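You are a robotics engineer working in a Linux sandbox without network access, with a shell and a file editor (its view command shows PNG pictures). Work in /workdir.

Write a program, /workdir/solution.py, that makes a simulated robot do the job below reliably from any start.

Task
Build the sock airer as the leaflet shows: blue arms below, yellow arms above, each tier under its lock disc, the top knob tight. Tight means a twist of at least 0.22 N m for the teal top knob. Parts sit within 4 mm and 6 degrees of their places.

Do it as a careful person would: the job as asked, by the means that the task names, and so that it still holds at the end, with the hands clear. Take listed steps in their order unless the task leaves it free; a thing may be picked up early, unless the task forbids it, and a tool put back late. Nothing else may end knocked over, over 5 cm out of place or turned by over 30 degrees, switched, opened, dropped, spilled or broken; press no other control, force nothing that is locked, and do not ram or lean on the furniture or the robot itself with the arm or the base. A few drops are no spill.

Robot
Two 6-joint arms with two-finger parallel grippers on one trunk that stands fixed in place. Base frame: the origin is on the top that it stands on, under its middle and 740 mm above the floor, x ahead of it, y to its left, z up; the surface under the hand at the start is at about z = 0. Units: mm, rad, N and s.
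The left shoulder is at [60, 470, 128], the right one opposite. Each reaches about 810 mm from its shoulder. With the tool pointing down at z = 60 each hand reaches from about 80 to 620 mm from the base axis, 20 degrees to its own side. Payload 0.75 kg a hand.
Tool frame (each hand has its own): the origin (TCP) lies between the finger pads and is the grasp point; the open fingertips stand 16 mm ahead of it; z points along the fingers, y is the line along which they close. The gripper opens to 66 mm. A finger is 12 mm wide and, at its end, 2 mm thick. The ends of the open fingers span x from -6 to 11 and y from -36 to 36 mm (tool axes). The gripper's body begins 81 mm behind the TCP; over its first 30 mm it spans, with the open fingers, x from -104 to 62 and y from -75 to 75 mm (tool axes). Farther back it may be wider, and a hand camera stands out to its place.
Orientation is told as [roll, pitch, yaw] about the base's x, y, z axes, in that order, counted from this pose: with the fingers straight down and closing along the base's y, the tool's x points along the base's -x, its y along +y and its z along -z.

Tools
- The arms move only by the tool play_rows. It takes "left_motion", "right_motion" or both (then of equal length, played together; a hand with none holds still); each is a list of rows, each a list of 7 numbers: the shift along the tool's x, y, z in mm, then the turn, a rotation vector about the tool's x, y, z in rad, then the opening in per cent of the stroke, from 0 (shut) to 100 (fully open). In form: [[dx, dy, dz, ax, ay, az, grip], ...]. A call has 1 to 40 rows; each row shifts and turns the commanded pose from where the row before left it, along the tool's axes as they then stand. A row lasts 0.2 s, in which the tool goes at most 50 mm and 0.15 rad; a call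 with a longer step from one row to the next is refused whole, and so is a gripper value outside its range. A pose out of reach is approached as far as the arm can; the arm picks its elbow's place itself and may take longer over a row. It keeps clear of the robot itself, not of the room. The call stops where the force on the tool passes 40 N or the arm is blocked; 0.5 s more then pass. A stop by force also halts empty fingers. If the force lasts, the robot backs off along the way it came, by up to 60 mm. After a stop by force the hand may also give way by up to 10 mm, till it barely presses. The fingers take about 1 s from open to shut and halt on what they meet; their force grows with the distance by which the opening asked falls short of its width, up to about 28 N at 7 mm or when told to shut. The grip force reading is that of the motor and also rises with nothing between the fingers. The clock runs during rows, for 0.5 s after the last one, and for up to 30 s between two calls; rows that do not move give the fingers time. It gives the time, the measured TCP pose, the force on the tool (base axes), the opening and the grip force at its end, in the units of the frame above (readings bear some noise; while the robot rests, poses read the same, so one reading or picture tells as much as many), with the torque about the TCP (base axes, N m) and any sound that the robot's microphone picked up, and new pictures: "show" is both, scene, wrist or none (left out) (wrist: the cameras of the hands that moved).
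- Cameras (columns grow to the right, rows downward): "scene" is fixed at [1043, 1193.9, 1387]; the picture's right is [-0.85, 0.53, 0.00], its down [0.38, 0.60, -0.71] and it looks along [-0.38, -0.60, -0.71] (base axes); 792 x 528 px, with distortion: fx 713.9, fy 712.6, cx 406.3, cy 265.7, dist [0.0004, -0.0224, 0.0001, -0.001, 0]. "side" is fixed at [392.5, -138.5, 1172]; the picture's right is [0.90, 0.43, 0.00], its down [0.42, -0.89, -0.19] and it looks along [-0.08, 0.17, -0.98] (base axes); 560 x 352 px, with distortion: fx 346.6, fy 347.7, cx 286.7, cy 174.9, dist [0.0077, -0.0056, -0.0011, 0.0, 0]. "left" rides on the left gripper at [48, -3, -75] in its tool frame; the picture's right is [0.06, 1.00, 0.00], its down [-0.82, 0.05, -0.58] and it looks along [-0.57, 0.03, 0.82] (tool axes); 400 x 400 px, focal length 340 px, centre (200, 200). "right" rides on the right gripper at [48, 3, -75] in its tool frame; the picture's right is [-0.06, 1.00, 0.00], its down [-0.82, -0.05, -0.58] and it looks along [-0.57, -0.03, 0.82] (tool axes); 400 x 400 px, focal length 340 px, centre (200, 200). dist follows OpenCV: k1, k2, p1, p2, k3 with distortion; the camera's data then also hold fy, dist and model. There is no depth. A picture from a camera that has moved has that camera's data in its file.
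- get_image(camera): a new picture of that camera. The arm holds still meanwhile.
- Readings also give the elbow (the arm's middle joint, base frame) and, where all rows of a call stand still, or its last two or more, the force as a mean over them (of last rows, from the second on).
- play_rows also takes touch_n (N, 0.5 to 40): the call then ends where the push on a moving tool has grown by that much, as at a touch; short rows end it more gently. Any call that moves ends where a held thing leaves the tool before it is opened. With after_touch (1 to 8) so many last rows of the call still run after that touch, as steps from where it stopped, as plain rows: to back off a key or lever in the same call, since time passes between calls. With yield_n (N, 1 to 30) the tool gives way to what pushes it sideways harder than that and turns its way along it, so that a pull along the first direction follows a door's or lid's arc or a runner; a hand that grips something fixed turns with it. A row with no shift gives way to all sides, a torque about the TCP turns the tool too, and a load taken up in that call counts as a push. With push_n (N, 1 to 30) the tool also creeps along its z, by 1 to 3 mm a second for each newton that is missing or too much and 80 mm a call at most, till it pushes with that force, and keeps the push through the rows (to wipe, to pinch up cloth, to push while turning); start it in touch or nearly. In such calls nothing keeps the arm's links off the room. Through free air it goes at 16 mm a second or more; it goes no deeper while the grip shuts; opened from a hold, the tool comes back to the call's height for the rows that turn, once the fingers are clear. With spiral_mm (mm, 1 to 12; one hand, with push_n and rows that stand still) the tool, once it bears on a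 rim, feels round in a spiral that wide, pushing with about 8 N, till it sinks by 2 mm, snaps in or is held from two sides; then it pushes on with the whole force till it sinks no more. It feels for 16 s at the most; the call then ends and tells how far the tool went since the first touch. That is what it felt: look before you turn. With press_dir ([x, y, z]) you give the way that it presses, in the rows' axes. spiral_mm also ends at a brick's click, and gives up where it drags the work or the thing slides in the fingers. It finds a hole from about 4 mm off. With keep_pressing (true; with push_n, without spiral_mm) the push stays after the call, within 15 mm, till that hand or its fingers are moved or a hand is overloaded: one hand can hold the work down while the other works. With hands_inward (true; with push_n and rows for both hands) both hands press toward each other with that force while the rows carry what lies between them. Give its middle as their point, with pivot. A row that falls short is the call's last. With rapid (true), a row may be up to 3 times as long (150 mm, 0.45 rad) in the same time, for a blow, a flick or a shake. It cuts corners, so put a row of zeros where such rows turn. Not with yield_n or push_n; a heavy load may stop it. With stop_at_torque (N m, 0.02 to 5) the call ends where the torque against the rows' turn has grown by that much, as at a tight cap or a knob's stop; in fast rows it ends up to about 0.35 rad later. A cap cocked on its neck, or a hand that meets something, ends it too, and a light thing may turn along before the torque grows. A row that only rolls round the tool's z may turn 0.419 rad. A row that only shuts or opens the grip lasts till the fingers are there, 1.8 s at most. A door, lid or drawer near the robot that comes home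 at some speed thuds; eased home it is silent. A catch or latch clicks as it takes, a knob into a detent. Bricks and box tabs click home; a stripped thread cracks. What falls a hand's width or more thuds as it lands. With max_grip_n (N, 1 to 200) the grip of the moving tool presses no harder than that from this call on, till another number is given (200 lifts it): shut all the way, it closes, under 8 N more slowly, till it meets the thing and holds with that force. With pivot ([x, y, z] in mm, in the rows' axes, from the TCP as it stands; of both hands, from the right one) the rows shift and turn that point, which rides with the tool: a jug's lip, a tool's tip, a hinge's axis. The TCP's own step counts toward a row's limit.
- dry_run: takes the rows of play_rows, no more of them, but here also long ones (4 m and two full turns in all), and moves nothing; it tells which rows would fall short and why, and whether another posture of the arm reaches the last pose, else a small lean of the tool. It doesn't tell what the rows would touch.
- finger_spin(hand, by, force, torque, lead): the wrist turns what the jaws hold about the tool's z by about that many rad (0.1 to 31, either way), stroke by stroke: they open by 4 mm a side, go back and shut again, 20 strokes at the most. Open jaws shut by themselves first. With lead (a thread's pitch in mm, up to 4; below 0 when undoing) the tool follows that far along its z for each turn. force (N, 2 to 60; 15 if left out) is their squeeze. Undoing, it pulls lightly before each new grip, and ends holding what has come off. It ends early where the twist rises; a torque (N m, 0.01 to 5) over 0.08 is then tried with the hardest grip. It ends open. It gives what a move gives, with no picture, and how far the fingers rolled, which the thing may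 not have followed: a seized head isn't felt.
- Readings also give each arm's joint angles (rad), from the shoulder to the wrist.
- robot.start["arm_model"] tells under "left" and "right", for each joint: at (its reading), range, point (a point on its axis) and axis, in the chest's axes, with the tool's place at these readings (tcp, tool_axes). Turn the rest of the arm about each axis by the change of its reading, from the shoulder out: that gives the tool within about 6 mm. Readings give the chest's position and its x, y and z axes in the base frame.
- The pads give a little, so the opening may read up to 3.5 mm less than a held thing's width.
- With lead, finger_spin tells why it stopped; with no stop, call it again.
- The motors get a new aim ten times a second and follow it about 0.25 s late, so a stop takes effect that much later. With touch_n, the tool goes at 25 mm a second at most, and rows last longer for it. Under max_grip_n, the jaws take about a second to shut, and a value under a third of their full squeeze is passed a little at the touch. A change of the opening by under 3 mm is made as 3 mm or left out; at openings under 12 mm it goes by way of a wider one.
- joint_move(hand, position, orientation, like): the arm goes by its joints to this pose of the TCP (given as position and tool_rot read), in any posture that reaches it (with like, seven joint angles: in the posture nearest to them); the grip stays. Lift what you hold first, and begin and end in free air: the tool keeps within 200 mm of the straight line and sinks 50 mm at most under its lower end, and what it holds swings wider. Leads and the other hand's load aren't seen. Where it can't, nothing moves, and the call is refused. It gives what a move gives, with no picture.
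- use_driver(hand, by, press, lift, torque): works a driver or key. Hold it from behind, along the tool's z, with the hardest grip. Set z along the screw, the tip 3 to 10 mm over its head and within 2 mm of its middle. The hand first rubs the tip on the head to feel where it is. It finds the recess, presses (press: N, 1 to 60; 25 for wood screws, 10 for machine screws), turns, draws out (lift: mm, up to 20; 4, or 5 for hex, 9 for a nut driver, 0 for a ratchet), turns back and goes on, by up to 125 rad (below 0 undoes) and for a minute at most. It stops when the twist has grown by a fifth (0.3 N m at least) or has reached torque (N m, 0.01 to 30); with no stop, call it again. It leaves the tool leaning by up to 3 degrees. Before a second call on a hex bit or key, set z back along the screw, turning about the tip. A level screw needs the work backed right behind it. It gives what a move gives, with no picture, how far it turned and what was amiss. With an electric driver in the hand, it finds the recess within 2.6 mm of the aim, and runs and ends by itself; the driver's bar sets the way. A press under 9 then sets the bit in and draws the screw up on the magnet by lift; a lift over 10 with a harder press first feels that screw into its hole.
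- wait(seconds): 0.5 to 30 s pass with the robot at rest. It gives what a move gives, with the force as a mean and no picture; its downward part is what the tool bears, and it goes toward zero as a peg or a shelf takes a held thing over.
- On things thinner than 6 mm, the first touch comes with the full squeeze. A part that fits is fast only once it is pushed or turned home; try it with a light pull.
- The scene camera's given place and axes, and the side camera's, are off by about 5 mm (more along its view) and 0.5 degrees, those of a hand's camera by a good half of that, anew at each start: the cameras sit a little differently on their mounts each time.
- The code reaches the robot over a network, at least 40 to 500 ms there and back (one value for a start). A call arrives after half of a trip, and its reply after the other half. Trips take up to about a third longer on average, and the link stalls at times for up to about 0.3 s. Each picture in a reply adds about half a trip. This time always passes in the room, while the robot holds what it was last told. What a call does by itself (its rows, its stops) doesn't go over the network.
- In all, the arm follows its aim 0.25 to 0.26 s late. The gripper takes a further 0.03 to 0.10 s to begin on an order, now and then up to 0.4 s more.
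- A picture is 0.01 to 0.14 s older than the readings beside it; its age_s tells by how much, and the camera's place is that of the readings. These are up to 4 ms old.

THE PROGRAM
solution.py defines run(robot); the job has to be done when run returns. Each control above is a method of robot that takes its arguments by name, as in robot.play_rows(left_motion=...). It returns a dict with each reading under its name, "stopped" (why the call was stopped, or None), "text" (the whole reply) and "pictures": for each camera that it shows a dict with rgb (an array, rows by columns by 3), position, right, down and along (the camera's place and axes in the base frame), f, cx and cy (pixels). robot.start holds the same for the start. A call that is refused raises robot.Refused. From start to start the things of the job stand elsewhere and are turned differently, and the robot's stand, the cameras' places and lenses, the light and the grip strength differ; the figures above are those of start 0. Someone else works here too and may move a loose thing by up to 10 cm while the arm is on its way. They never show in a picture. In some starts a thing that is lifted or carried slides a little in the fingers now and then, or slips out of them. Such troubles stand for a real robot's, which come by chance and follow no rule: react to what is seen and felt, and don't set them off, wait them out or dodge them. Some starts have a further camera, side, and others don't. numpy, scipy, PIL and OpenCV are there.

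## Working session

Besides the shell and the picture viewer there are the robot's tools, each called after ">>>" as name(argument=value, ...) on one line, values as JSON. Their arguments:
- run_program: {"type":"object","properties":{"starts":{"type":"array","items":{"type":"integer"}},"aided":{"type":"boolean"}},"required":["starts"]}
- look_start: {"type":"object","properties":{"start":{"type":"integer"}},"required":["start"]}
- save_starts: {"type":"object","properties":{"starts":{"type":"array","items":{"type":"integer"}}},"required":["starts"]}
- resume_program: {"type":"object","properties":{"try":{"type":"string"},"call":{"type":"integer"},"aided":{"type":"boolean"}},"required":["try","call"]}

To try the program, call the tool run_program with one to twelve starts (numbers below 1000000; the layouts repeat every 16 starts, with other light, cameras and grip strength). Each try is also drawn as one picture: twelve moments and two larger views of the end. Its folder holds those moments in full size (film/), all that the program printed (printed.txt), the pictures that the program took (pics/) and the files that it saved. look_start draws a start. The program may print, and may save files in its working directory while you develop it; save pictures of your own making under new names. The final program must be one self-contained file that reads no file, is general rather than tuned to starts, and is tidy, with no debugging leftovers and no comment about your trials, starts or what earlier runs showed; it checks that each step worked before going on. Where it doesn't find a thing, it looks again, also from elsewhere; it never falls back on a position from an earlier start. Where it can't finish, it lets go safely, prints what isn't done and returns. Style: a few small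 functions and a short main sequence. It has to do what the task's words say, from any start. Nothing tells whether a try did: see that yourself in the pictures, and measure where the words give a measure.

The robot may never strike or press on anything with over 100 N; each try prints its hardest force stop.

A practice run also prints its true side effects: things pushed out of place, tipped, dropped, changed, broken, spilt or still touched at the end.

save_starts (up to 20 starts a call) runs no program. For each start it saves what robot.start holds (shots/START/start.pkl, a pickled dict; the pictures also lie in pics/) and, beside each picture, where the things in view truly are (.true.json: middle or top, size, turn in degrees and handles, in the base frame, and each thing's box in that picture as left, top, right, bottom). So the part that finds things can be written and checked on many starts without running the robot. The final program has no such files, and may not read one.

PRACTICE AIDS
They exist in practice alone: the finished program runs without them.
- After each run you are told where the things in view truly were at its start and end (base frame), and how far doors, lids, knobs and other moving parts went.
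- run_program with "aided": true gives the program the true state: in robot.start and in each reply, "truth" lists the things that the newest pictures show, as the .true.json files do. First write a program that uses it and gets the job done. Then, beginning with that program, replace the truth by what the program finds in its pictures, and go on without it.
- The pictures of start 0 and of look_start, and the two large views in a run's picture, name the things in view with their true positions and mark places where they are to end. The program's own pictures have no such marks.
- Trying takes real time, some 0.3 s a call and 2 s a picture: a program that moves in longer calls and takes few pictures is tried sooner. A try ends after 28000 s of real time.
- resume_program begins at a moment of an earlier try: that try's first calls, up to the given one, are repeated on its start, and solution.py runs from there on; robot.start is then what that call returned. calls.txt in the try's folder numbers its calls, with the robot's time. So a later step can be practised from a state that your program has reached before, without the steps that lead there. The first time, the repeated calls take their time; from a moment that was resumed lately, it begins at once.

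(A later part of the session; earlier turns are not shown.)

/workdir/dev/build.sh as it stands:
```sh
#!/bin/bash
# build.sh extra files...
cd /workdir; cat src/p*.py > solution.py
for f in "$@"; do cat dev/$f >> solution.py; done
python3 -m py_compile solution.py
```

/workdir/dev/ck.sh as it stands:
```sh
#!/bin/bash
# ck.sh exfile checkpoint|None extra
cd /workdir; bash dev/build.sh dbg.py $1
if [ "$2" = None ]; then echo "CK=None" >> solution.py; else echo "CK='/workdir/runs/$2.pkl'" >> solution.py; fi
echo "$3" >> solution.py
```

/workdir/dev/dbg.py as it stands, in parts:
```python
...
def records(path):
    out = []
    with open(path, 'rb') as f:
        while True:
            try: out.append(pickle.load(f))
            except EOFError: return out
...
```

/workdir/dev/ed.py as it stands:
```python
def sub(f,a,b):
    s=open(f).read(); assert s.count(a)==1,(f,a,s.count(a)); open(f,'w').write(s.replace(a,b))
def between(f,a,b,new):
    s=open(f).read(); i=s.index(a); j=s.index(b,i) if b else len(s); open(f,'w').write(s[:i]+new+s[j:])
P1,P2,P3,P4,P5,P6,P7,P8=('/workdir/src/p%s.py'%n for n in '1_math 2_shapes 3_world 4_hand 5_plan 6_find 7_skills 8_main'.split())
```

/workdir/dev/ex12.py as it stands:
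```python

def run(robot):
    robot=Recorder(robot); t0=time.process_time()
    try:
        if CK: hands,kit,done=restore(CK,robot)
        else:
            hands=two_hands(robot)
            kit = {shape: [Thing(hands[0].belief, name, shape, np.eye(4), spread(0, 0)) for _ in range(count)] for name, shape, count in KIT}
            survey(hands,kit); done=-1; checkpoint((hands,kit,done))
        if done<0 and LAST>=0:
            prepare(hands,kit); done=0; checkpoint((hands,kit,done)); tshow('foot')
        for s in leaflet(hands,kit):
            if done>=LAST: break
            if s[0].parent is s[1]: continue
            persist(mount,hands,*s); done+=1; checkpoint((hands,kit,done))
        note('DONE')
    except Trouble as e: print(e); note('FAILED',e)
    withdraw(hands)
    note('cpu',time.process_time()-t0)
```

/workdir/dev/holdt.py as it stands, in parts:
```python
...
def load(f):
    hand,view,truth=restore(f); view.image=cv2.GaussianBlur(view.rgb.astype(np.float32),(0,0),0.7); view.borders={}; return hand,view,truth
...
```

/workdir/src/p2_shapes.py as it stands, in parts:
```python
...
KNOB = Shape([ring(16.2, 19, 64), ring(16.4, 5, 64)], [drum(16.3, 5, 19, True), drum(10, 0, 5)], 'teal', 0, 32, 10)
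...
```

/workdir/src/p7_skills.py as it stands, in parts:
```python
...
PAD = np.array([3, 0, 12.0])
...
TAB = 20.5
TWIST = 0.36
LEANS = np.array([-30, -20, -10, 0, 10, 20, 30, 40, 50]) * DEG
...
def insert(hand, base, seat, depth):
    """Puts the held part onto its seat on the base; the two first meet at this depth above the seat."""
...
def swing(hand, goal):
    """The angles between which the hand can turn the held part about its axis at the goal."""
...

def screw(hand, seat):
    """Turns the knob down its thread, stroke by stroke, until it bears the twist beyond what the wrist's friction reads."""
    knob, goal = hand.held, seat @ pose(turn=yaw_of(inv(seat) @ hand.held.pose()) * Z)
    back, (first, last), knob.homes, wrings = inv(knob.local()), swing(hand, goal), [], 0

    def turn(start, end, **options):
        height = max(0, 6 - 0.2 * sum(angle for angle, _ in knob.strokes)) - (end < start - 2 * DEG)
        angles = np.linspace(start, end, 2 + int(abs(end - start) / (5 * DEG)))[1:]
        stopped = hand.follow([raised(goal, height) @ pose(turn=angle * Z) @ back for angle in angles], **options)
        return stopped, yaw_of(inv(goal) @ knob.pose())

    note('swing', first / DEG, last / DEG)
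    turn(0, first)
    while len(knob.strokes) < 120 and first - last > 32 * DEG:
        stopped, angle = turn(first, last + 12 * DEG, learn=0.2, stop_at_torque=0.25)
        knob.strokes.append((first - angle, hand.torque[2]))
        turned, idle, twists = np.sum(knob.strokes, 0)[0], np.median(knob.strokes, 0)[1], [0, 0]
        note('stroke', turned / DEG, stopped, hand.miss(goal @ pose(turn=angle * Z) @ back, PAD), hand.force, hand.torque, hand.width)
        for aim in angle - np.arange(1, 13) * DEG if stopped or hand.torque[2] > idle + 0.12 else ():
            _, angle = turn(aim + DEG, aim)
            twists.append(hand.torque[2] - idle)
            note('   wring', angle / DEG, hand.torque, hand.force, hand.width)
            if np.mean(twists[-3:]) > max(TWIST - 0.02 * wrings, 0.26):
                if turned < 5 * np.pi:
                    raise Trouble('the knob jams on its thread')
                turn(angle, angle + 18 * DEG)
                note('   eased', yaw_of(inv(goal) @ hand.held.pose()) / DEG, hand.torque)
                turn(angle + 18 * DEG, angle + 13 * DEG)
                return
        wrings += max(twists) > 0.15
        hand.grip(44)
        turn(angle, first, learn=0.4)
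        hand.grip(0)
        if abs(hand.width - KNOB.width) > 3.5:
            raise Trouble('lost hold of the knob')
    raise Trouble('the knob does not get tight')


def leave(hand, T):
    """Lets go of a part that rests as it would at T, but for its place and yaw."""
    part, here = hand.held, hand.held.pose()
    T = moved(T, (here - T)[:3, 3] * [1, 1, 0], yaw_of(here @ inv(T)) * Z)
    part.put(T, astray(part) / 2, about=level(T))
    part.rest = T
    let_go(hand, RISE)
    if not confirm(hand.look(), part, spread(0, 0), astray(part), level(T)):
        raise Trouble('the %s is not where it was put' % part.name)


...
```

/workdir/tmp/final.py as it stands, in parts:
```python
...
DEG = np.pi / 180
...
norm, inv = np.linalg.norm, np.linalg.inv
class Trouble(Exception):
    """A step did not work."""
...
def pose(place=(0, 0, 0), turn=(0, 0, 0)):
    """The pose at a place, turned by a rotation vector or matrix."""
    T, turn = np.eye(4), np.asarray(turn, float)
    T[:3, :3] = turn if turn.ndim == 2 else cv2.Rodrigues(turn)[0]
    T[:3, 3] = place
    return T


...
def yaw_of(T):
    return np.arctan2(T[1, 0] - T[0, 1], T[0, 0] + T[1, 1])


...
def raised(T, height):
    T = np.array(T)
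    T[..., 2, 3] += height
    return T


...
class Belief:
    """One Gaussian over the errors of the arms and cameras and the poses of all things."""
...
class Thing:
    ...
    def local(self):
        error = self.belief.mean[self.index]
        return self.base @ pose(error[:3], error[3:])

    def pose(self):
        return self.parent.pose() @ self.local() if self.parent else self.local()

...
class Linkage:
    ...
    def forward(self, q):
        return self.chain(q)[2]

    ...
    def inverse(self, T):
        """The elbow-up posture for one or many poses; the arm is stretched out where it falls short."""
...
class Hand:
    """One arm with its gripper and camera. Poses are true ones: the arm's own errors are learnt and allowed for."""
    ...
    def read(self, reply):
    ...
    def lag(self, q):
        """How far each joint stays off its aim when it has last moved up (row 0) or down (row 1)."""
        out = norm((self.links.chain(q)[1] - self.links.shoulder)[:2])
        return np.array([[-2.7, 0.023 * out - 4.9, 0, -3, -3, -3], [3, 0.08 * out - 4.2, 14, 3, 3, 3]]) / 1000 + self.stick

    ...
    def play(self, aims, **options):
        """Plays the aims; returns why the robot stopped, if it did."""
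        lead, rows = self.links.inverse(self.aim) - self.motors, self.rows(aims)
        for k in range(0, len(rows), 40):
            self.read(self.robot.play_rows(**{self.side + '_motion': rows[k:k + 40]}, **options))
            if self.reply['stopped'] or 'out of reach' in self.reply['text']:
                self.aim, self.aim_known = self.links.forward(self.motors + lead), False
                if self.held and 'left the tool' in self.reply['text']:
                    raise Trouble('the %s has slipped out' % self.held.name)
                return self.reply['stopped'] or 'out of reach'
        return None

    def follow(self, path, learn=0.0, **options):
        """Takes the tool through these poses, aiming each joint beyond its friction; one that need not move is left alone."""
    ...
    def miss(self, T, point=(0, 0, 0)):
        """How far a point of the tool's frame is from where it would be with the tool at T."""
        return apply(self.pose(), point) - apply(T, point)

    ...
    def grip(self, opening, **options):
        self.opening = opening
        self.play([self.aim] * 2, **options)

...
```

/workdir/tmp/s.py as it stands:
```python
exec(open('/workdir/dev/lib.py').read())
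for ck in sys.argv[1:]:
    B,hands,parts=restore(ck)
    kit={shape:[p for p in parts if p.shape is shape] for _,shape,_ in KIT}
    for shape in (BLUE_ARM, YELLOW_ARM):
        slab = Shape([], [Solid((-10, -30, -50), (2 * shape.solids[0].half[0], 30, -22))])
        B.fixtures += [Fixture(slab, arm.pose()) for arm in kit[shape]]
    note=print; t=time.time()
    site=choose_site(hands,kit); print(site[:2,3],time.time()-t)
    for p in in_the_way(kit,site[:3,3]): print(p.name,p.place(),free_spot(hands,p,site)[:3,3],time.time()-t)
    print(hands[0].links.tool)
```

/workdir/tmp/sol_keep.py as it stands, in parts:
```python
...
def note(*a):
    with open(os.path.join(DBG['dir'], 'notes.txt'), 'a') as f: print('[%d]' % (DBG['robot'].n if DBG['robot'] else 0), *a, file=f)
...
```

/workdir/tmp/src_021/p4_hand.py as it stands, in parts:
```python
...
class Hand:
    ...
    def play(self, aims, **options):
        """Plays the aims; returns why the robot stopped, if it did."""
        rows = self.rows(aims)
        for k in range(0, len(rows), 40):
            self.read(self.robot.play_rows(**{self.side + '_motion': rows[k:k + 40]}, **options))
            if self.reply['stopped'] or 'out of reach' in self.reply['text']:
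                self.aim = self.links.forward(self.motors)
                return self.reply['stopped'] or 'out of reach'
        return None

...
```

```bash
cd /workdir; grep -E '\] (DONE|FAILED)' runs/033_*/notes.txt | cut -c1-80; n=$(grep -n 'PLAN knob' runs/033_start45/notes.txt | head -1 | cut -d: -f1); tail -n +$n runs/033_start45/notes.txt | grep -vE 'reach [0-9]|truth' | cut -c1-200 | head -70
```

```text
runs/033_start39/notes.txt:[917] DONE
runs/033_start45/notes.txt:[958] FAILED gave up on the knob
runs/033_start49/notes.txt:[816] DONE
runs/033_start51/notes.txt:[889] DONE
runs/033_start52/notes.txt:[959] DONE
runs/033_start53/notes.txt:[976] DONE
runs/033_start54/notes.txt:[812] DONE
runs/033_start55/notes.txt:[863] DONE
runs/033_start56/notes.txt:[801] DONE
runs/033_start57/notes.txt:[961] DONE
runs/033_start58/notes.txt:[828] DONE
runs/033_start59/notes.txt:[822] DONE
[662] PLAN knob left 1.330069321048447 [-1.7  -2.95 21.89] 29.99999999999999 [-0.43 -0.75 -0.5 ]
[665] see left knob(0.93,55,0.4mm,0.1d)
[667] see left knob(0.72,102,1.0mm,0.0d)
[667] see left knob(0.76,102,1.2mm,0.1d)
[669] at grasp left t 1565.4 [420.26 332.53  22.59] err [-0.18  0.74  0.82] [ 0.36 -0.19  0.03] F [0.1 0.  1.1] T [0.05 0.08 0.06] w 46.9
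[671] lifted left t 1569.0 [420.01 332.39  68.2 ]  F [ 1.   0.3 -2.5] T [-0.06 -0.05 -0.09] w 33.0
[672] see left knob(0.61,67,0.7mm,0.3d)
[672] HOLD knob [-0.63  0.07  0.02] [-0.05 -0.24  0.09]
[672] peek [0. 0. 0.] 1.0
[675] see left knob(0.68,66,0.1mm,0.1d)
[675] HOLD knob [-0.04  0.02 -0.02] [ 0.02 -0.1  -0.04]
[675] see left short pole(0.89,27,0.3mm,0.0d)
[675] see left lock disc(0.79,78,0.4mm,0.2d)
[677]    stage 23 [-0.61 -0.74 -1.28]
[678]    stage 17 [-0.33 -0.6  -1.58]
[680]    stage 11.5 [-0.6  -0.2  -0.19]
[681]    stage 3.3 [-0.09  0.44 -0.6 ] [ 0.6 -4.2  2.7]
[682]    stage -3.0 [0.04 0.57 2.54] [-0.1 -3.6  4.6]
[682] SEATED knob -0.45719881821128183 0
[682] swing 75.0 -75.0
[684] stroke 137.5444343141594 None [0.75 0.37 4.97] [-2.5  2.7 -3.5] [-0.12 -0.02  0.16] 31.7
[688] stroke 275.1031953753866 None [0.44 0.65 4.5 ] [-2.5  3.7  0. ] [0.01 0.   0.12] 30.7
[692] stroke 412.70635323841157 None [ 0.53 -0.19  4.34] [-1.9  4.2  0.1] [-0.15 -0.06  0.1 ] 30.4
[696] stroke 550.2662645720893 None [ 1.53 -0.13 -2.07] [-1.7  4.4 -4.1] [-0.13 -0.14  0.14] 30.4
[700] stroke 687.9130118187867 None [ 0.36 -0.29  0.58] [-2.6  4.9 -0.3] [-0.06  0.    0.1 ] 30.7
[704] stroke 825.293554220757 None [0.07 0.22 3.8 ] [-2.7  4.2  0.5] [-0.14 -0.04  0.13] 30.7
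[708] stroke 962.6209868224855 None [0.86 0.48 2.76] [-1.8  5.1  0.8] [-0.07 -0.07  0.09] 30.7
[712] stroke 1100.4495231567503 None [0.76 0.02 0.48] [-2.2  4.7  0.4] [-0.09 -0.17  0.08] 30.7
[716] stroke 1237.627588674642 None [-0.31  0.44  2.35] [-3.   5.  -0.1] [-0.1   0.03  0.14] 30.7
[720] stroke 1375.162800852542 None [0.88 0.66 1.03] [-2.   4.4 -0.7] [-0.13 -0.07  0.11] 30.7
[724] stroke 1512.4371035750573 None [ 0.91 -0.09  0.66] [-2.4  4.3 -0.2] [-0.15 -0.01  0.08] 30.7
[728] stroke 1649.2902064183127 None [ 0.72  0.79 -0.23] [-3.2  5.1  0.5] [ 0.1  -0.16  0.08] 30.4
[732] stroke 1786.312956056032 None [ 0.55  0.66 -0.43] [-1.9  4.6  0.1] [-0.11  0.03  0.11] 30.4
[736] stroke 1923.6791833056564 None [ 0.54 -0.04 -0.72] [-1.5  4.3  0.3] [-0.16 -0.08  0.07] 30.7
[740] stroke 2060.8489184536215 None [ 0.52 -0.21 -0.63] [-2.2  5.3  0.7] [-0.14  0.03  0.07] 30.7
[744] stroke 2197.503873980191 None [ 0.77  0.85 -0.71] [-1.7  3.8  0.1] [-0.07 -0.13  0.18] 30.7
[748]    >> ['stopped in row 10 (left hand): the torque grew by the amount asked; the commanded pose is now the measured one']
[748] stroke 2237.6605724052997 stopped in row 10 (left hand): the torque grew by the amount asked; the commanded pose is now the measured one [ 0.46  1.75 -2.69] [-0.1  0.7 -0.4] [ 0.01 -0.1   0.05] 
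[749]    wring 35.16291046337459 [-0.13  0.01  0.12] [-0.2  5.   0.8] 30.4
[750]    wring 34.66029085320997 [0.   0.18 0.22] [-0.7 -4.1  2.5] 30.4
[751]    wring 33.53374224458641 [-0.02 -0.05  0.29] [-0.5 -3.5  1.2] 30.4
[752]    wring 32.580153147401816 [0.23 0.03 0.35] [-1.1 -3.7  2.8] 30.4
[753]    wring 31.683221174722043 [0.24 0.03 0.32] [ 0.3 -4.   3.1] 30.4
[754]    wring 30.68979165433493 [ 0.12 -0.08  0.36] [-0.2 -2.5  2.3] 30.4
[755]    wring 29.761874497824202 [ 0.21 -0.05  0.37] [-0.2 -3.9  2.1] 30.4
[756]    wring 28.84009968096156 [0.27 0.02 0.39] [-0.2 -3.3  2.4] 30.4
[757]    wring 27.75085510450057 [ 0.23 -0.01  0.39] [ 1.  -3.   2.3] 30.4
[758]    wring 26.897243082117022 [ 0.25 -0.05  0.39] [-0.5 -3.4  2.9] 30.4
[759]    wring 25.92320121454774 [ 0.3  -0.05  0.34] [-0.1 -3.3  3.8] 30.4
[760]    wring 25.13038808260666 [-0.07 -0.14  0.36] [-0.1 -0.9  0.2] 30.4
[764]    >> ['stopped in row 5 (left hand): the torque grew by the amount asked; the commanded pose is now the measured one']
[764] stroke 2252.587866947881 stopped in row 5 (left hand): the torque grew by the amount asked; the commanded pose is now the measured one [ 1.11  0.19 -2.6 ] [-0.2  4.   0. ] [-0.09 -0.02  0.  ] 31
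[765]    wring 59.5473532002536 [0.21 0.23 0.2 ] [ -0.2   2.  -16.6] 30.7
[766]    wring 59.55956424703463 [-0.34  0.27  0.14] [ 0.4 -4.4 -0.3] 30.7
[767]    wring 59.14488070393425 [-0.07  0.13  0.26] [ 0.4 -5.6  5. ] 30.7
[768]    wring 58.19831021214291 [-0.06  0.1   0.28] [-0.3 -5.9  5.6] 30.7
[769]    wring 57.59903688248854 [-0.13  0.16  0.32] [-0.5 -6.   6. ] 30.7
[770]    wring 56.34466361948461 [-0.15  0.11  0.3 ] [ 0.4 -4.3  2.7] 30.7
[771]    wring 55.520568306002126 [0.   0.17 0.37] [-0.9 -5.3  4.9] 30.7
[772]    wring 54.785827629466574 [-0.04  0.16  0.41] [-0.6 -5.6  5.4] 30.7
[773]    wring 53.80965904399993 [-0.02  0.08  0.4 ] [-0.8 -5.8  3.9] 30.7
[774]    wring 52.8797717296937 [-0.04  0.05  0.43] [ 0.1 -6.3  5.3] 30.7
[775]    wring 51.93341693986577 [-0.08  0.04  0.43] [ 0.2 -4.7  4.5] 30.7
[776]    wring 50.9132996216772 [-0.07  0.12  0.44] [ 0.  -5.7  4. ] 30.7
[780]    >> ['stopped in row 6 (left hand): the torque grew by the amount asked; the commanded pose is now the measured one']
[780] stroke 2270.607760454488 stopped in row 6 (left hand): the torque grew by the amount asked; the commanded pose is now the measured one [ 4.7  -2.66  2.05] [ 0.8  4.3 -5.2] [-0.08 -0.06 -0.05] 30
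[781]    wring 54.22209718581606 [ 0.05  0.07 -0.04] [ 0.7  4.8 -4. ] 30.7
[782]    wring 53.77732114465579 [-0.08  0.01 -0.04] [ 0.8  1.8 -2.7] 30.7
[783]    wring 52.8842447966473 [-0.08  0.04 -0.04] [-0.3  1.3 -3.3] 30.7
[784]    wring 52.14798155088885 [0.21 0.13 0.06] [-0.6 -3.1  5.9] 30.7
```

```bash
cd /workdir && n=$(grep -n '^\[784\]' runs/033_start45/notes.txt | head -1 | cut -d: -f1); tail -n +$n runs/033_start45/notes.txt | grep -vE 'reach [0-9]|truth' | cut -c1-220 | head -50; for s in 39 49 51 52 53 54 55 56 57 58 59; do echo $s $(grep -c ' wring ' runs/033_start$s/notes.txt) $(grep ' stroke ' runs/033_start$s/notes.txt | tail -1 | cut -c1-22) $(grep ' wring ' runs/033_start$s/notes.txt | tail -1 | cut -c30-90); done
```

```text
[784]    wring 52.14798155088885 [0.21 0.13 0.06] [-0.6 -3.1  5.9] 30.7
[785]    wring 51.68123614015951 [0.06 0.06 0.09] [-1.9 -2.8  4. ] 30.7
[786]    wring 50.36304475558361 [-0.08 -0.08  0.01] [ 0.5  3.5 -6.1] 30.7
[787]    wring 49.506269737186436 [0.18 0.1  0.07] [-1.  -5.   7.5] 30.7
[788]    wring 48.33369704681991 [0.22 0.18 0.06] [-0.2 -5.3  7. ] 30.7
[789]    wring 47.496787681358484 [0.06 0.06 0.07] [ 0.2 -2.9  4.2] 30.7
[790]    wring 46.48094484003463 [0.05 0.04 0.05] [ 0.2 -4.7  4.3] 30.7
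[791]    wring 45.67363319777394 [0.12 0.06 0.08] [ 0.3 -6.4  7.9] 30.7
[792]    wring 44.47747828093132 [0.13 0.04 0.1 ] [ 1.2 -5.9  7.6] 30.7
[794]    >> ['left hand out of reach, approached as far as the arm can: row 3 (row 3: the arm is stretched; short by 1.0 mm and 0.07 rad)', 'heard: thud']
[795] TROUBLE lost hold of the knob
[797]    >> ['left hand out of reach, approached as far as the arm can: row 1 (row 1: the arm is stretched; short by 21.0 mm and 0.035 rad)']
[797] GONE knob [187.36  -7.31 352.91]
[798]    >> ['left hand out of reach, approached as far as the arm can: row 1 (row 1: the arm is stretched; short by 22.0 mm and 0.052 rad)']
[799]    >> ['left hand out of reach, approached as far as the arm can: row 1 (row 1: the arm is stretched; short by 21.0 mm and 0.035 rad)']
[800] see left !lock disc(0.14,40,0.0mm,0.0d) !yellow arm(0.13,35,0.0mm,0.0d) !yellow arm(0.01,26,0.0mm,0.0d) !yellow arm(0.03,47,0.0mm,0.0d)
[800] see left !knob(0.21,111,0.0mm,0.0d)
[800] see left !knob(0.36,55,0.0mm,0.0d)
[801]    >> ['left hand out of reach, approached as far as the arm can: row 1 (row 1: the arm is stretched; short by 20.0 mm and 0.017 rad)']
[802]    >> ['left hand out of reach, approached as far as the arm can: row 1 (row 1: the arm is stretched; short by 23.0 mm and 0.017 rad)']
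[803] see left !lock disc(0.15,42,0.0mm,0.0d) !yellow arm(0.11,35,0.0mm,0.0d) !yellow arm(0.01,26,0.0mm,0.0d) !yellow arm(0.03,49,0.0mm,0.0d)
[803] see left !knob(0.18,101,0.0mm,0.0d)
[803] see left !knob(0.34,53,0.0mm,0.0d)
[804]    >> ['left hand out of reach, approached as far as the arm can: row 1 (row 1: the arm is stretched; short by 20.0 mm and 0.035 rad)']
[805]    >> ['left hand out of reach, approached as far as the arm can: row 1 (row 1: the arm is stretched; short by 21.0 mm and 0.035 rad)']
[806] see left !lock disc(0.18,41,0.0mm,0.0d) !yellow arm(0.12,35,0.0mm,0.0d) !yellow arm(0.01,26,0.0mm,0.0d) !yellow arm(0.03,48,0.0mm,0.0d)
[806] see left !knob(0.22,108,0.0mm,0.0d)
[806] see left !knob(0.32,40,0.0mm,0.0d)
[807]    >> ['left hand out of reach, approached as far as the arm can: row 1 (row 1: the arm is stretched; short by 20.0 mm and 0.035 rad)']
[810] see right lock disc(0.51,55,6.1mm,0.6d) !hub(0.40,20,6.1mm,0.6d) yellow arm(0.53,28,4.5mm,1.1d) !blue arm(0.13,26,6.0mm,0.6d) !blue arm(0.34,34,5.9mm,0.5d) !blue arm(0.20,50,5.8mm,0.6d) !blue arm(0.23,52,5.8mm,0.6d
[810] LOCATE [0.38] [ 170.65 -150.16   12.  ] 0.0
[812] see right !blue arm(0.31,30,2.4mm,0.3d) dish(0.48,80,3.0mm,0.2d)
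[812] LOCATE [0.35 0.52] [ 184.36 -150.06   35.14] 0.0
[814] see right lock disc(0.89,36,4.9mm,2.2d) !pole holder(0.21,38,7.2mm,0.7d) !blue arm(0.31,47,4.2mm,3.0d) blue arm(0.57,58,5.7mm,4.5d) !blue arm(0.15,97,4.3mm,2.3d) dish(0.96,122,4.8mm,0.6d)
[814] LOCATE [0.32 0.5  0.54] [ 201.13 -155.59   94.31] 0.0
[816] see right !blue arm(0.26,46,1.9mm,0.2d) dish(0.46,55,2.4mm,0.2d)
[816] see right knob(0.44,112,10.9mm,3.7d)
[816] see right knob(0.60,109,24.6mm,72.7d)
[819] see right blue arm(0.63,68,1.5mm,0.4d) !blue arm(0.00,25,1.5mm,0.2d) !dish(0.35,69,1.7mm,0.2d)
[819] see right !knob(0.40,105,0.0mm,0.0d)
[819] see right knob(0.42,105,1.3mm,2.9d)
[822] see right blue arm(0.51,37,1.2mm,0.6d) !blue arm(0.30,62,1.1mm,0.2d) dish(0.49,43,1.2mm,0.1d)
[822] see right !knob(0.27,89,0.0mm,0.0d)
[822] see right !knob(0.26,94,0.0mm,0.0d)
[825] see right dish(0.46,51,2.6mm,0.2d)
[825] see right !knob(0.26,101,0.0mm,0.0d)
[825] see right !knob(0.30,93,0.0mm,0.0d)
[827] see right blue arm(0.69,80,1.1mm,0.1d) !blue arm(0.19,58,1.0mm,0.1d) !dish(0.44,72,1.2mm,0.1d)
[827] see right !knob(0.39,108,0.0mm,0.0d)
[827] see right knob(0.42,109,1.9mm,3.6d)
39 23 [901] stroke 2238.2064 8754 [-0.03 -0.05 0.43] [ 0.5 -5.8 3.3] 30.7
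49 10 [801] stroke 2210.6655 70624 [-0.21 -0.14 0.49] [-2.6 2.1 0.3] 30.6
51 20 [876] stroke 2230.8181 6877 [0.08 0.02 0.45] [-1. -4.4 0. ] 32.8
52 24 [942] stroke 2229.1534 4896 [ 0.17 -0.15 0.46] [-1.6 2.8 0.1] 30.4
53 96 [959] stroke 2431.3809 7006 [-0.03 -0.17 0.42] [-0.4 1.5 -6.7] 32.7
54 23 [796] stroke 2260.3776 762 [ 0.32 -0.11 0.46] [ 1.2 -4.8 4.3] 30.5
55 24 [846] stroke 2262.0365 3207 [ 0.16 -0.06 0.4 ] [-0.6 -2.9 7. ] 30.4
56 6 [790] stroke 2250.9614 3149 [ 0.32 -0.08 0.44] [-0.7 -0.9 1.3] 30.4
57 60 [944] stroke 2464.6721 4654 [-0.07 -0.09 0.37] [-4.2 5.6 0.2] 30.7
58 24 [811] stroke 2233.4902 3337 [-0.17 -0.02 0.42] [ 0.4 -5.5 3.5] 30.7
59 20 [809] stroke 2224.6498 0514 [ 0.11 -0.02 0.43] [-1. -7.4 4.8] 32.8
```

```bash
cd /workdir && cat > tmp/k3.py <<'EOF'
import pickle,sys,numpy as np
np.set_printoptions(precision=3,suppress=True,linewidth=200)
L=[]
with open(sys.argv[1]+'/rec.pkl','rb') as f:
    while True:
        try: L.append(pickle.load(f))
        except EOFError: break
for i in map(int,sys.argv[2:]):
    n,kw,r=L[i]; s='left' if 'left_motion' in kw else 'right'
    rows=np.array(kw.get(s+'_motion',[[0]*7]))
    print(i,len(rows),r[s+'_position'],np.array(r[s+'_joint angles'])[[0,1,3,4,5,6]],r[s+'_force'],r[s+'_ft_torque'][2],r[s+'_grip_width'],rows[0][:6], (r['stopped'] or '')[:18])
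EOF
python3 tmp/k3.py runs/033_start45 742 743 744 745 746 747 748 749 760 761 762 763 764 765 776 777 778 779 780 781 792 793 794 795
```

```text
742 28 [169.0, 27.1, 350.4] [ 1.559  0.508  0.501 -0.637  2.08   1.19 ] [-0.3, 3.8, -2.2] -0.05 43.9 [-3.4   -5.7   -6.5   -0.065  0.004 -0.085] 
743 2 [168.4, 26.9, 350.7] [ 1.56   0.522  0.475 -0.642  2.096  1.185] [-0.2, 1.8, 1.5] 0.04 30.7 [ 0. -0.  0.  0.  0.  0.] 
744 28 [178.3, 30.4, 341.5] [ 1.117  0.335  0.792  0.469  1.864 -1.161] [-1.7, 3.8, 0.1] 0.18 30.7 [-5.4    5.7   -4.     0.06  -0.002  0.075] 
745 2 [177.7, 29.4, 342.0] [ 1.117  0.347  0.773  0.476  1.878 -1.166] [-0.7, 0.7, 0.3] 0.02 43.6 [-0.  0.  0. -0. -0.  0.] 
746 28 [168.0, 27.0, 350.0] [ 1.56   0.511  0.497 -0.639  2.084  1.185] [0.7, 4.6, -3.0] -0.09 43.6 [-3.5   -5.5   -6.3   -0.068  0.004 -0.092] 
747 2 [168.7, 26.3, 348.0] [ 1.56   0.513  0.503 -0.641  2.082  1.197] [0.0, -1.9, 3.3] 0.02 30.7 [0. 0. 0. 0. 0. 0.] 
748 28 [174.8, 31.5, 345.3] [ 1.482  0.141  1.082 -0.386  1.567  0.658] [-0.1, 0.7, -0.4] 0.05 30.4 [-5.5    5.7   -4.1    0.06  -0.002  0.075] stopped in row 10 
749 1 [174.5, 28.7, 345.6] [ 1.484  0.166  1.042 -0.389  1.597  0.654] [-0.2, 5.0, 0.8] 0.12 30.4 [-2.4   -3.5    0.3   -0.009  0.002  0.019] 
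760 1 [175.7, 29.5, 344.3] [ 1.445  0.117  1.112 -0.302  1.513  0.471] [-0.1, -0.9, 0.2] 0.36 30.4 [ 0.    -0.     0.1    0.009 -0.     0.015] 
761 2 [174.7, 28.0, 343.6] [ 1.445  0.117  1.115 -0.295  1.504  0.435] [1.5, -4.9, 2.6] 0.01 44.6 [-0.  0.  0.  0.  0.  0.] 
762 10 [169.0, 25.4, 350.5] [ 1.559  0.541  0.44  -0.648  2.11   1.169] [-0.8, 4.4, -3.4] -0.04 44.6 [-1.3   -4.     4.9   -0.073  0.009 -0.112] 
763 2 [170.0, 24.7, 347.9] [ 1.559  0.543  0.454 -0.654  2.105  1.176] [0.3, -4.3, 6.9] 0.07 31.7 [ 0. -0.  0.  0.  0. -0.] 
764 28 [173.2, 28.8, 347.7] [ 1.541  0.321  0.819 -0.545  1.838  1.042] [-0.2, 4.0, 0.0] 0.0 31.4 [-5.2    5.6   -3.7    0.057 -0.002  0.076] stopped in row 5 (
765 1 [173.9, 23.4, 353.0] [ 1.541  0.354  0.749 -0.555  1.862  1.016] [-0.2, 2.0, -16.6] 0.2 30.7 [-12.5    -0.8   -18.2     0.044  -0.043   0.003] 
776 1 [176.1, 24.8, 351.9] [ 1.527  0.272  0.88  -0.513  1.747  0.902] [0.0, -5.7, 4.0] 0.44 30.7 [-2.3    2.5    1.7    0.004  0.     0.008] 
777 2 [175.4, 25.0, 351.3] [ 1.527  0.272  0.881 -0.508  1.747  0.853] [-0.3, -5.1, 2.7] 0.08 43.6 [ 0. -0.  0. -0.  0.  0.] 
778 5 [172.0, 22.2, 352.2] [ 1.557  0.6    0.332 -0.684  2.149  1.115] [0.3, 3.8, -1.7] -0.09 43.6 [ 2.    -6.2    4.3   -0.077  0.006 -0.118] 
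779 2 [171.7, 21.8, 352.5] [ 1.559  0.642  0.248 -0.707  2.185  1.091] [-0.1, 1.2, 1.2] -0.12 31.7 [0. 0. 0. 0. 0. 0.] 
780 28 [176.7, 26.2, 352.1] [ 1.536  0.314  0.815 -0.546  1.815  0.986] [0.8, 4.3, -5.2] -0.05 30.7 [-2.9    4.9   -5.1    0.059 -0.003  0.072] stopped in row 6 (
781 1 [181.7, 8.9, 375.5] [ 1.543  0.552  0.339 -0.646  2.018  0.771] [0.7, 4.8, -4.0] -0.04 30.7 [-23.8   -14.6   -19.2    -0.013  -0.046   0.049] 
792 1 [183.2, 4.5, 377.5] [ 1.524  0.424  0.557 -0.557  1.857  0.689] [1.2, -5.9, 7.6] 0.1 30.7 [ 0.     0.1    0.1    0.009 -0.     0.016] 
793 2 [182.8, 4.7, 377.2] [ 1.524  0.424  0.557 -0.553  1.859  0.686] [0.5, -0.8, 0.3] -0.04 43.6 [-0.  0. -0. -0. -0.  0.] 
794 7 [182.6, 2.9, 375.5] [ 1.543  0.569  0.309 -0.648  2.005  0.749] [0.5, 0.2, 0.8] -0.05 43.6 [ 1.5   -2.1   -1.6   -0.03   0.001 -0.055] 
795 2 [182.2, 2.8, 375.3] [ 1.543  0.599  0.25  -0.656  2.032  0.731] [-0.1, 1.7, 0.3] -0.07 0.0 [ 0.  0.  0. -0.  0. -0.] 
```

View /workdir/runs/033_start45/v0800_left.jpg

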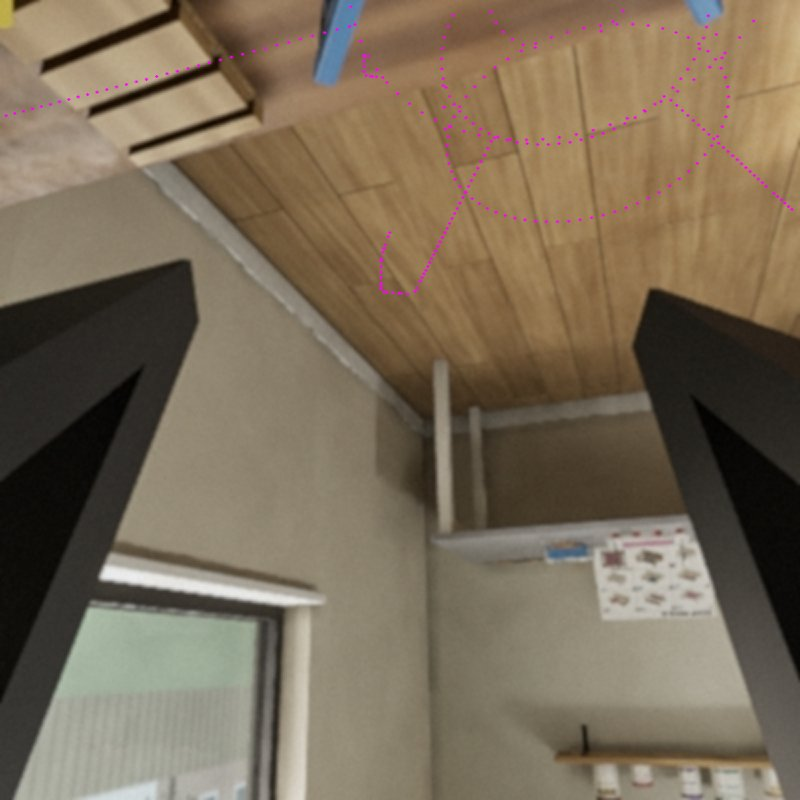

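```bash
cd /workdir && cat src/p*.py dev/dbg.py > tmp/lib.py && cat > tmp/k4.py <<'EOF'
import sys,glob; sys.path.insert(0,'tmp')
from lib import *
for d in sorted(glob.glob('runs/033_*')+glob.glob('runs/030_*')):
    L=records(d+'/rec.pkl'); st=[i for i,(n,kw,r) in enumerate(L) if n=='play_rows' and not isinstance(r,str) and 'torque grew' in (r['stopped'] or '')]
    if not st or 'FAILED' in open(d+'/notes.txt').read(): continue
    i=st[-1]; s='left' if 'left_motion' in L[i][1] else 'right'
    class R: start=L[0][2]
    h=Hand(R,Belief(),s); h.read(L[i][2]); qs=h.motors.copy(); D=np.eye(4); out=[]
    for j in range(i+1,len(L)):
        n,kw,r=L[j]
        if n=='get_image': break
        for row in kw[s+'_motion']: D=D@pose(row[:3],row[3:6])
        q0=h.motors.copy(); h.read(r)
    A=h.links.forward(h.motors-np.where(h.motors>q0,*h.lag(h.motors)))@inv(D)
    e=[A[:3,3]-h.links.forward(qs-l)[:3,3] for l in (0*qs,np.clip(0,*h.lag(qs)),h.lag(qs).mean(0))]
    print(d[5:],len(st),(h.links.inverse(A)-qs)*1000//1,*[x.round(1) for x in e])
EOF
python3 tmp/k4.py
```

```text
030_start32 1 [  1. -20.   7.  -1. -10.   0.] [-0.7  2.4  6.4] [-0.4  1.7  4.6] [ 0.6 -0.  -2.5]
030_start35 1 [ -5.  -5. -15.   8.   4.  -4.] [-0.7  0.6  8. ] [-0.7 -0.3  6.3] [-0.6 -2.3 -1.2]
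030_start41 1 [ -2.  23. -25.   4.  13.   5.] [-0.2 -3.8 -2.9] [-0.2 -4.9 -5.2] [ -0.2  -7.3 -13.2]
030_start43 3 [  2.  14. -23.   2.   5.  -3.] [ 1.1 -2.8  0.1] [ 1.1 -3.9 -2. ] [ 1.2 -6.3 -9.1]
030_start44 2 [  0.  14. -18.   3.   0.  -3.] [ 0.9 -3.6 -0.9] [ 0.9 -4.7 -3. ] [  1.   -7.2 -10.2]
030_start46 3 [ -7.  -2. -14.  15.   8.  -4.] [-0.4 -1.2  5.7] [-0.  -0.2  3.6] [ 0.9  2.  -4.3]
030_start47 5 [ -1.  40.  44.  -7. -81. -24.] [  2.6 -22.8 -28.4] [  2.6 -23.9 -30.5] [  2.9 -26.6 -37.6]
030_start48 1 [ -7.  -4. -17.   8.  13.  -3.] [-1.1  1.5  6.9] [-1.   0.8  5.6] [-0.8 -0.9 -1.2]
030_start50 1 [ -5.  -5. -14.   4.   3.  -3.] [-1.3  0.5  7. ] [-1.3 -0.4  5.3] [-1.3 -2.5 -2. ]
033_start39 2 [ -7.  12.  12.  -3. -14. -20.] [-2.5 -5.1 -8.8] [ -2.4  -6.1 -10.6] [ -2.2  -8.2 -17.7]
033_start49 1 [  2. -22.  11.  -2. -18.   1.] [-0.6  2.1  6.7] [-0.1  1.3  5. ] [ 0.9 -0.5 -2. ]
033_start51 2 [   5.   13.   76.  -17. -106.    3.] [  2.1 -19.5 -26.9] [  2.1 -20.7 -29.2] [  2.  -23.4 -37. ]
033_start52 2 [ -1. -21.  13.  -8. -17.  -3.] [-2.5  2.   5.4] [-2.2  1.4  4.1] [-1.5 -0.1 -2.9]
033_start53 8 [ -7. -15.  -1.   3.  -3.  -9.] [-3.1  1.9  6.8] [-2.9  1.2  5.5] [-2.2 -0.3 -1.6]
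033_start54 2 [ -5.  32.  25.   6. -56. -21.] [  2.6 -16.7 -19.8] [  2.8 -17.8 -21.8] [  3.2 -20.3 -29. ]
033_start55 2 [ -1.  -3. -18.   1.   7.   6.] [0.1 0.7 6.5] [ 0.2 -0.1  4.9] [ 0.3 -1.9 -1.9]
033_start56 1 [ -2.  -2. -15.   0.   2.   1.] [-0.6 -0.7  6.2] [-0.5 -1.2  5. ] [-0.1 -2.7 -2.1]
033_start57 3 [ -3. -19.  -4.   9.  -5.  -9.] [-0.9  2.9  9.4] [-0.4  2.   7. ] [ 0.7 -0.2 -1.3]
033_start58 2 [ -5.  33.   3.   3. -16. -18.] [ -0.8 -10.4 -14.6] [ -0.7 -11.4 -16.5] [ -0.6 -13.7 -23.5]
033_start59 2 [  0. -49.  51.  -7. -40.   1.] [1.  5.1 7.1] [1.1 4.  5. ] [ 1.2  1.4 -2.1]
```

```bash
cd /workdir && python3 - <<'EOF'
import sys; sys.path.insert(0,'dev')
from ed import *
sub(P4,"""        lead, rows = self.links.inverse(self.aim) - self.motors, self.rows(aims)
""","""        rows = self.rows(aims)
""")
sub(P4,"self.links.forward(self.motors + lead), False","self.links.forward(self.motors - self.lag(self.motors).mean(0)), False")
sub(P4,'"""Plays the aims; returns why the robot stopped, if it did."""','"""Plays the aims; returns why the robot stopped, if it did. It then aims about at where it stands."""')
sub(P7,"TWIST = 0.36","TWIST = 0.35")
between(P7,"def screw(","def leave(",'''def screw(hand, seat):
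    """Turns the knob down its thread, stroke by stroke, until it bears the twist beyond what the wrist's friction reads.
    If the fingers slip on it, less will do, but more than makes it tight. The poles are then turned back into the middle of their play."""
    knob, goal = hand.held, seat @ pose(turn=yaw_of(inv(seat) @ hand.held.pose()) * Z)
    back, (first, last), knob.homes, loaded = inv(knob.local()), swing(hand, goal), [], 0

    def turn(start, end, **options):
        height = max(0, 6 - 0.2 * sum(angle for angle, _ in knob.strokes)) - (end < start - 2 * DEG)
        angles = np.linspace(start, end, 2 + int(abs(end - start) / (5 * DEG)))[1:]
        stopped = hand.follow([raised(goal, height) @ pose(turn=angle * Z) @ back for angle in angles], **options)
        return stopped, yaw_of(inv(goal) @ knob.pose())

    note('swing', first / DEG, last / DEG)
    turn(0, first)
    while len(knob.strokes) < 120 and first - last > 32 * DEG and loaded < 120:
        stopped, angle = turn(first, last + 12 * DEG, learn=0.2, stop_at_torque=0.25)
        knob.strokes.append((first - angle, hand.torque[2]))
        turned, idle, twists = np.sum(knob.strokes, 0)[0], np.median(knob.strokes, 0)[1], [0, 0]
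        note('stroke', turned / DEG, bool(stopped), hand.miss(goal @ pose(turn=angle * Z) @ back, PAD), hand.force, hand.torque, hand.width)
        for aim in np.arange(angle - DEG, last, -DEG) if stopped or hand.torque[2] > idle + 0.12 else ():
            _, angle = turn(aim + DEG, aim)
            twists.append(hand.torque[2] - idle)
            twist = np.mean(twists[-3:])
            loaded += twist > 0.15
            note('   wring', angle / DEG, twist, loaded, hand.miss(goal @ pose(turn=angle * Z) @ back, PAD), hand.force, hand.width)
            if twist > np.clip(0.46 - 0.005 * loaded, 0.26, TWIST):
                if turned < 5 * np.pi:
                    raise Trouble('the knob jams on its thread')
                turn(angle, angle + 18 * DEG)
                note('   eased', yaw_of(inv(goal) @ hand.held.pose()) / DEG, hand.torque)
                turn(angle + 18 * DEG, angle + 13 * DEG)
                return
            if twist < 0.12 and len(twists) > 14:
                break
        hand.grip(44)
        turn(angle, first, learn=0.4)
        hand.grip(0)
        if abs(hand.width - KNOB.width) > 3.5:
            raise Trouble('lost hold of the knob')
    raise Trouble('the knob does not get tight')


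''')
EOF
ls runs/033_start45/ck* | tail -2;  ls runs/033_start53/ck* | tail -2; ls runs/033_start57/ck* | tail -2; grep -c 'out of reach' runs/033_*/notes.txt | tr '\n' ' '
```

```text
runs/033_start45/ck0633.pkl
runs/033_start45/ck0662.pkl
runs/033_start53/ck0693.pkl
runs/033_start53/ck0976.pkl
runs/033_start57/ck0664.pkl
runs/033_start57/ck0961.pkl
runs/033_start39/notes.txt:1 runs/033_start45/notes.txt:9 runs/033_start49/notes.txt:1 runs/033_start51/notes.txt:2 runs/033_start52/notes.txt:0 runs/033_start53/notes.txt:0 runs/033_start54/notes.txt:1 runs/033_start55/notes.txt:0 runs/033_start56/notes.txt:0 runs/033_start57/notes.txt:0 runs/033_start58/notes.txt:1 runs/033_start59/notes.txt:0 
```

```bash
cd /workdir && bash dev/ck.sh ex12.py 033_start45/ck0662 "LAST=20"
```

```text
(no output)
```

>>> resume_program(try="033_start45", call=662, aided=true)

```text
start 45: the program ran to its end; ended at 1873 s after 104 calls; force stops 0; side effects: none; picture: runs/034_start45/film.png
truly, at the start (base frame, mm): airer foot middle [216.0, 84.0, 31.0], turned 89.0 degrees; teal drip dish middle [56.0, -196.0, 15.0], turned 94.0 degrees; long airer pole middle [3.0, 232.0, 111.0], turned 103.0 degrees; white hub middle [334.0, -153.0, 12.0], turned -94.0 degrees; long blue arm middle [445.0, -285.0, 33.0], turned 92.0 degrees; long blue arm middle [401.0, -287.0, 33.0], turned 92.0 degrees; long blue arm middle [357.0, -288.0, 33.0], turned 92.0 degrees; long blue arm middle [313.0, -290.0, 33.0], turned 92.0 degrees; long blue arm middle [269.0, -291.0, 33.0], turned 92.0 degrees; long blue arm middle [225.0, -293.0, 33.0], turned 92.0 degrees; grey lock disc middle [229.0, -67.0, 5.0], turned 9.0 degrees; short airer pole middle [-13.0, 301.0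, 88.0], turned 103.0 degrees; white hub middle [387.0, -13.0, 12.0], turned 58.0 degrees; short yellow arm middle [388.0, 234.0, 33.0], turned 86.0 degrees; short yellow arm middle [344.0, 237.0, 33.0], turned 86.0 degrees; short yellow arm middle [300.0, 240.0, 33.0], turned 86.0 degrees
truly, at the end (base frame, mm): airer foot middle [170.0, 21.0, 31.0], turned 89.0 degrees; teal drip dish middle [171.0, 21.0, 37.0], turned -30.0 degrees; long airer pole middle [170.0, 21.0, 129.0], turned 27.0 degrees; white hub middle [170.0, 21.0, 292.0], turned 86.0 degrees; long blue arm middle [161.0, -63.0, 156.0], turned -96.0 degrees; long blue arm middle [93.0, -13.0, 156.0], turned -156.0 degrees; long blue arm middle [239.0, -29.0, 156.0], turned -36.0 degrees; long blue arm middle [102.0, 71.0, 156.0], turned 144.0 degrees; long blue arm middle [248.0, 56.0, 156.0], turned 24.0 degrees; long blue arm middle [179.0, 105.0, 156.0], turned 84.0 degrees; grey lock disc middle [171.0, 21.0, 191.0], turned 75.0 degrees; short airer pole middle [170.0, 21.0, 267.0], turned 147.0 degrees; white hub middle [170.0, 21.0, 161.0], turned 84.0 degrees; short yellow arm middle [114.0, -6.0, 289.0], turned -154.0 degrees; short yellow arm middle [222.0, -14.0, 289.0], turned -34.0 degrees; short yellow arm middle [166.0, -41.0, 289.0], turned -94.0 degrees
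```

```bash
cd /workdir && tail -42 runs/034_start45/notes.txt | cut -c1-170; bash dev/ck.sh ex12.py 033_start53/ck0693 "LAST=20"
```

```text
[679]    stage 17 [-0.07 -0.1  -1.73]
[680]       reach 0 0.7 [-0.5  -0.13 -1.12]
[680]    stage 11.5 [-0.5  -0.13 -1.12]
[681]    stage 2.4 [-0.59  0.37  0.43] [ 1.4 -4.4  4.2]
[682]    stage -3.0 [0.09 0.6  2.15] [ 0.9 -4.3  4.9]
[682] SEATED knob -0.8497076596329975 0
[682] swing 75.0 -75.0
[684] stroke 137.72234082411828 False [0.59 0.08 4.67] [-2.1  3.3 -3.3] [-0.16 -0.09  0.13] 31.7
[688] stroke 275.7512123228104 False [0.22 0.13 4.59] [-2.1  5.   0. ] [-0.17 -0.05  0.09] 31.0
[692] stroke 413.49561098452784 False [-0.18 -0.05  4.37] [-1.6  1.9 -0.4] [-0.08  0.    0.11] 30.4
[696] stroke 551.4343073487631 False [-0.27 -0.13  3.33] [-2.4  4.9 -1. ] [-0.25 -0.03  0.14] 30.7
[700] stroke 689.3645551948572 False [ 0.11 -0.04  3.06] [-2.3  4.3 -0.8] [-0.15 -0.09  0.09] 30.7
[704] stroke 827.3182887911408 False [ 0.04 -0.08  2.76] [-2.6  3.7 -1. ] [-0.14 -0.05  0.07] 30.7
[708] stroke 965.4092217885337 False [ 0.13 -0.34  1.62] [-2.9  3.7 -0.7] [-0.22 -0.08  0.09] 30.7
[712] stroke 1103.4886284618078 False [-0.17  0.22  1.55] [-2.6  4.3 -0.3] [-0.14 -0.08  0.09] 30.7
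[716] stroke 1241.341236140657 False [ 0.05 -0.09  1.56] [-1.6  4.  -0.1] [-0.15 -0.02  0.09] 30.7
[720] stroke 1379.2103438668635 False [0.07 0.47 1.27] [-2.4  4.3 -0.1] [-0.07 -0.07  0.12] 30.7
[724] stroke 1516.805686190358 False [-0.02  0.14  0.2 ] [-2.6  4.6  0.1] [ 0.05 -0.08  0.11] 30.7
[728] stroke 1654.3009040882087 False [-0.11  0.29 -0.25] [-3.   5.2 -0.5] [ 0.06 -0.02  0.07] 30.7
[732] stroke 1792.061246335683 False [-0.09  0.61 -0.22] [-2.3  4.5 -0.5] [-0.13  0.04  0.11] 30.7
[736] stroke 1929.547357752682 False [ 0.1   0.07 -1.05] [-2.9  4.9 -0.2] [ 0.02 -0.02  0.12] 30.7
[740] stroke 2067.1561951937965 False [ 1.18  0.3  -0.45] [-2.2  4.9 -0.4] [ 0.   -0.08  0.09] 30.7
[744] stroke 2204.2456520573314 False [ 0.22  0.37 -0.77] [-1.9  4.8  0.6] [-0.01 -0.1   0.18] 30.7
[748]    >> ['stopped in row 8 (left hand): the torque grew by the amount asked; the commanded pose is now the measured one']
[748] stroke 2237.282345006053 True [-0.36  1.18 -0.92] [-0.9  2.7 -0.5] [0.09 0.   0.03] 30.7
[749]    wring 42.11478941829487 0.036666666666666674 0 [ 0.1  -0.63 -0.88] [-0.9  4.8  0.2] 30.7
[750]    wring 41.44534177871439 0.08 0 [ 0.14 -0.26 -0.79] [-0.5 -3.   3.1] 30.7
[751]    wring 40.54636166941898 0.14 0 [ 0.25  0.2  -0.78] [ 0.3 -4.6  3.9] 30.7
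[752]    wring 39.81349533867585 0.18333333333333335 1 [-0.08  0.1  -0.83] [-0.3 -5.   3.8] 30.7
[753]    wring 39.02464744793246 0.22666666666666668 2 [-0.03  0.18 -0.74] [-1.2 -4.6  4.1] 30.7
[754]    wring 37.761270543325836 0.26 3 [ 0.16  0.04 -0.77] [ 0.4 -3.6  4.6] 30.7
[755]    wring 37.02111393083475 0.28 4 [ 0.24 -0.26 -0.71] [-1.2 -3.4  3.5] 30.4
[756]    wring 36.0852237282825 0.30333333333333334 5 [ 0.27 -0.48 -0.49] [-0.9 -3.6  4.4] 30.4
[757]    wring 35.38128193124227 0.31 6 [ 0.52 -0.2  -0.5 ] [ 0.6 -4.1  3.1] 30.7
[758]    wring 34.13377199086649 0.33 7 [ 0.64 -0.06 -0.62] [-1.1 -3.2  5.2] 30.7
[759]    wring 33.15911159710728 0.35333333333333333 8 [ 0.87  0.19 -0.58] [-1.6 -4.3  4.6] 30.7
[760]    eased 51.39788671240581 [-0.21  0.13 -0.1 ]
[764] see left knob(0.69,89,2.1mm,0.1d) knob(0.69,89,2.1mm,0.1d)
[764] RESULT knob [ 0.07 -0.21 -0.53] [ 0.08 -0.04 -0.  ]
[764] CHECKPOINT
[764] DONE
[766] cpu 4.431684023
```

>>> resume_program(try="033_start53", call=693, aided=true)

```text
start 53: the program ran to its end; ended at 1973 s after 193 calls; force stops 0; side effects: none; picture: runs/035_start53/film.png
truly, at the start (base frame, mm): airer foot middle [233.0, 62.0, 31.0], turned 92.0 degrees; teal drip dish middle [38.0, -234.0, 15.0], turned 69.0 degrees; long airer pole middle [75.0, 166.0, 111.0], turned 118.0 degrees; white hub middle [410.0, -62.0, 12.0], turned -19.0 degrees; long blue arm middle [450.0, -263.0, 33.0], turned 88.0 degrees; long blue arm middle [406.0, -261.0, 33.0], turned 88.0 degrees; long blue arm middle [362.0, -259.0, 33.0], turned 88.0 degrees; long blue arm middle [318.0, -258.0, 33.0], turned 88.0 degrees; long blue arm middle [274.0, -256.0, 33.0], turned 88.0 degrees; long blue arm middle [230.0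, -254.0, 33.0], turned 88.0 degrees; grey lock disc middle [388.0, 123.0, 5.0], turned 36.0 degrees; short airer pole middle [42.0, 228.0, 88.0], turned 118.0 degrees; white hub middle [221.0, -91.0, 12.0], turned 108.0 degrees; short yellow arm middle [439.0, 336.0, 33.0], turned 81.0 degrees; short yellow arm middle [396.0, 343.0, 33.0], turned 81.0 degrees; short yellow arm middle [352.0, 349.0, 33.0], turned 81.0 degrees
truly, at the end (base frame, mm): airer foot middle [174.0, 50.0, 31.0], turned 91.0 degrees; teal drip dish middle [174.0, 49.0, 37.0], turned -96.0 degrees; long airer pole middle [174.0, 50.0, 129.0], turned 27.0 degrees; white hub middle [174.0, 50.0, 292.0], turned 26.0 degrees; long blue arm middle [169.0, -34.0, 156.0], turned -93.0 degrees; long blue arm middle [98.0, 12.0, 156.0], turned -153.0 degrees; long blue arm middle [244.0, 4.0, 156.0], turned -33.0 degrees; long blue arm middle [103.0, 97.0, 156.0], turned 147.0 degrees; long blue arm middle [249.0, 88.0, 156.0], turned 27.0 degrees; long blue arm middle [178.0, 135.0, 156.0], turned 87.0 degrees; grey lock disc middle [174.0, 50.0, 321.0], turned -111.0 degrees; short airer pole middle [174.0, 50.0, 267.0], turned 27.0 degrees; white hub middle [174.0, 50.0, 161.0], turned -33.0 degrees; short yellow arm middle [178.0, 112.0, 289.0], turned 86.0 degrees; short yellow arm middle [122.0, 84.0, 290.0], turned 146.0 degrees; short yellow arm middle [229.0, 78.0, 289.0], turned 26.0 degrees
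```

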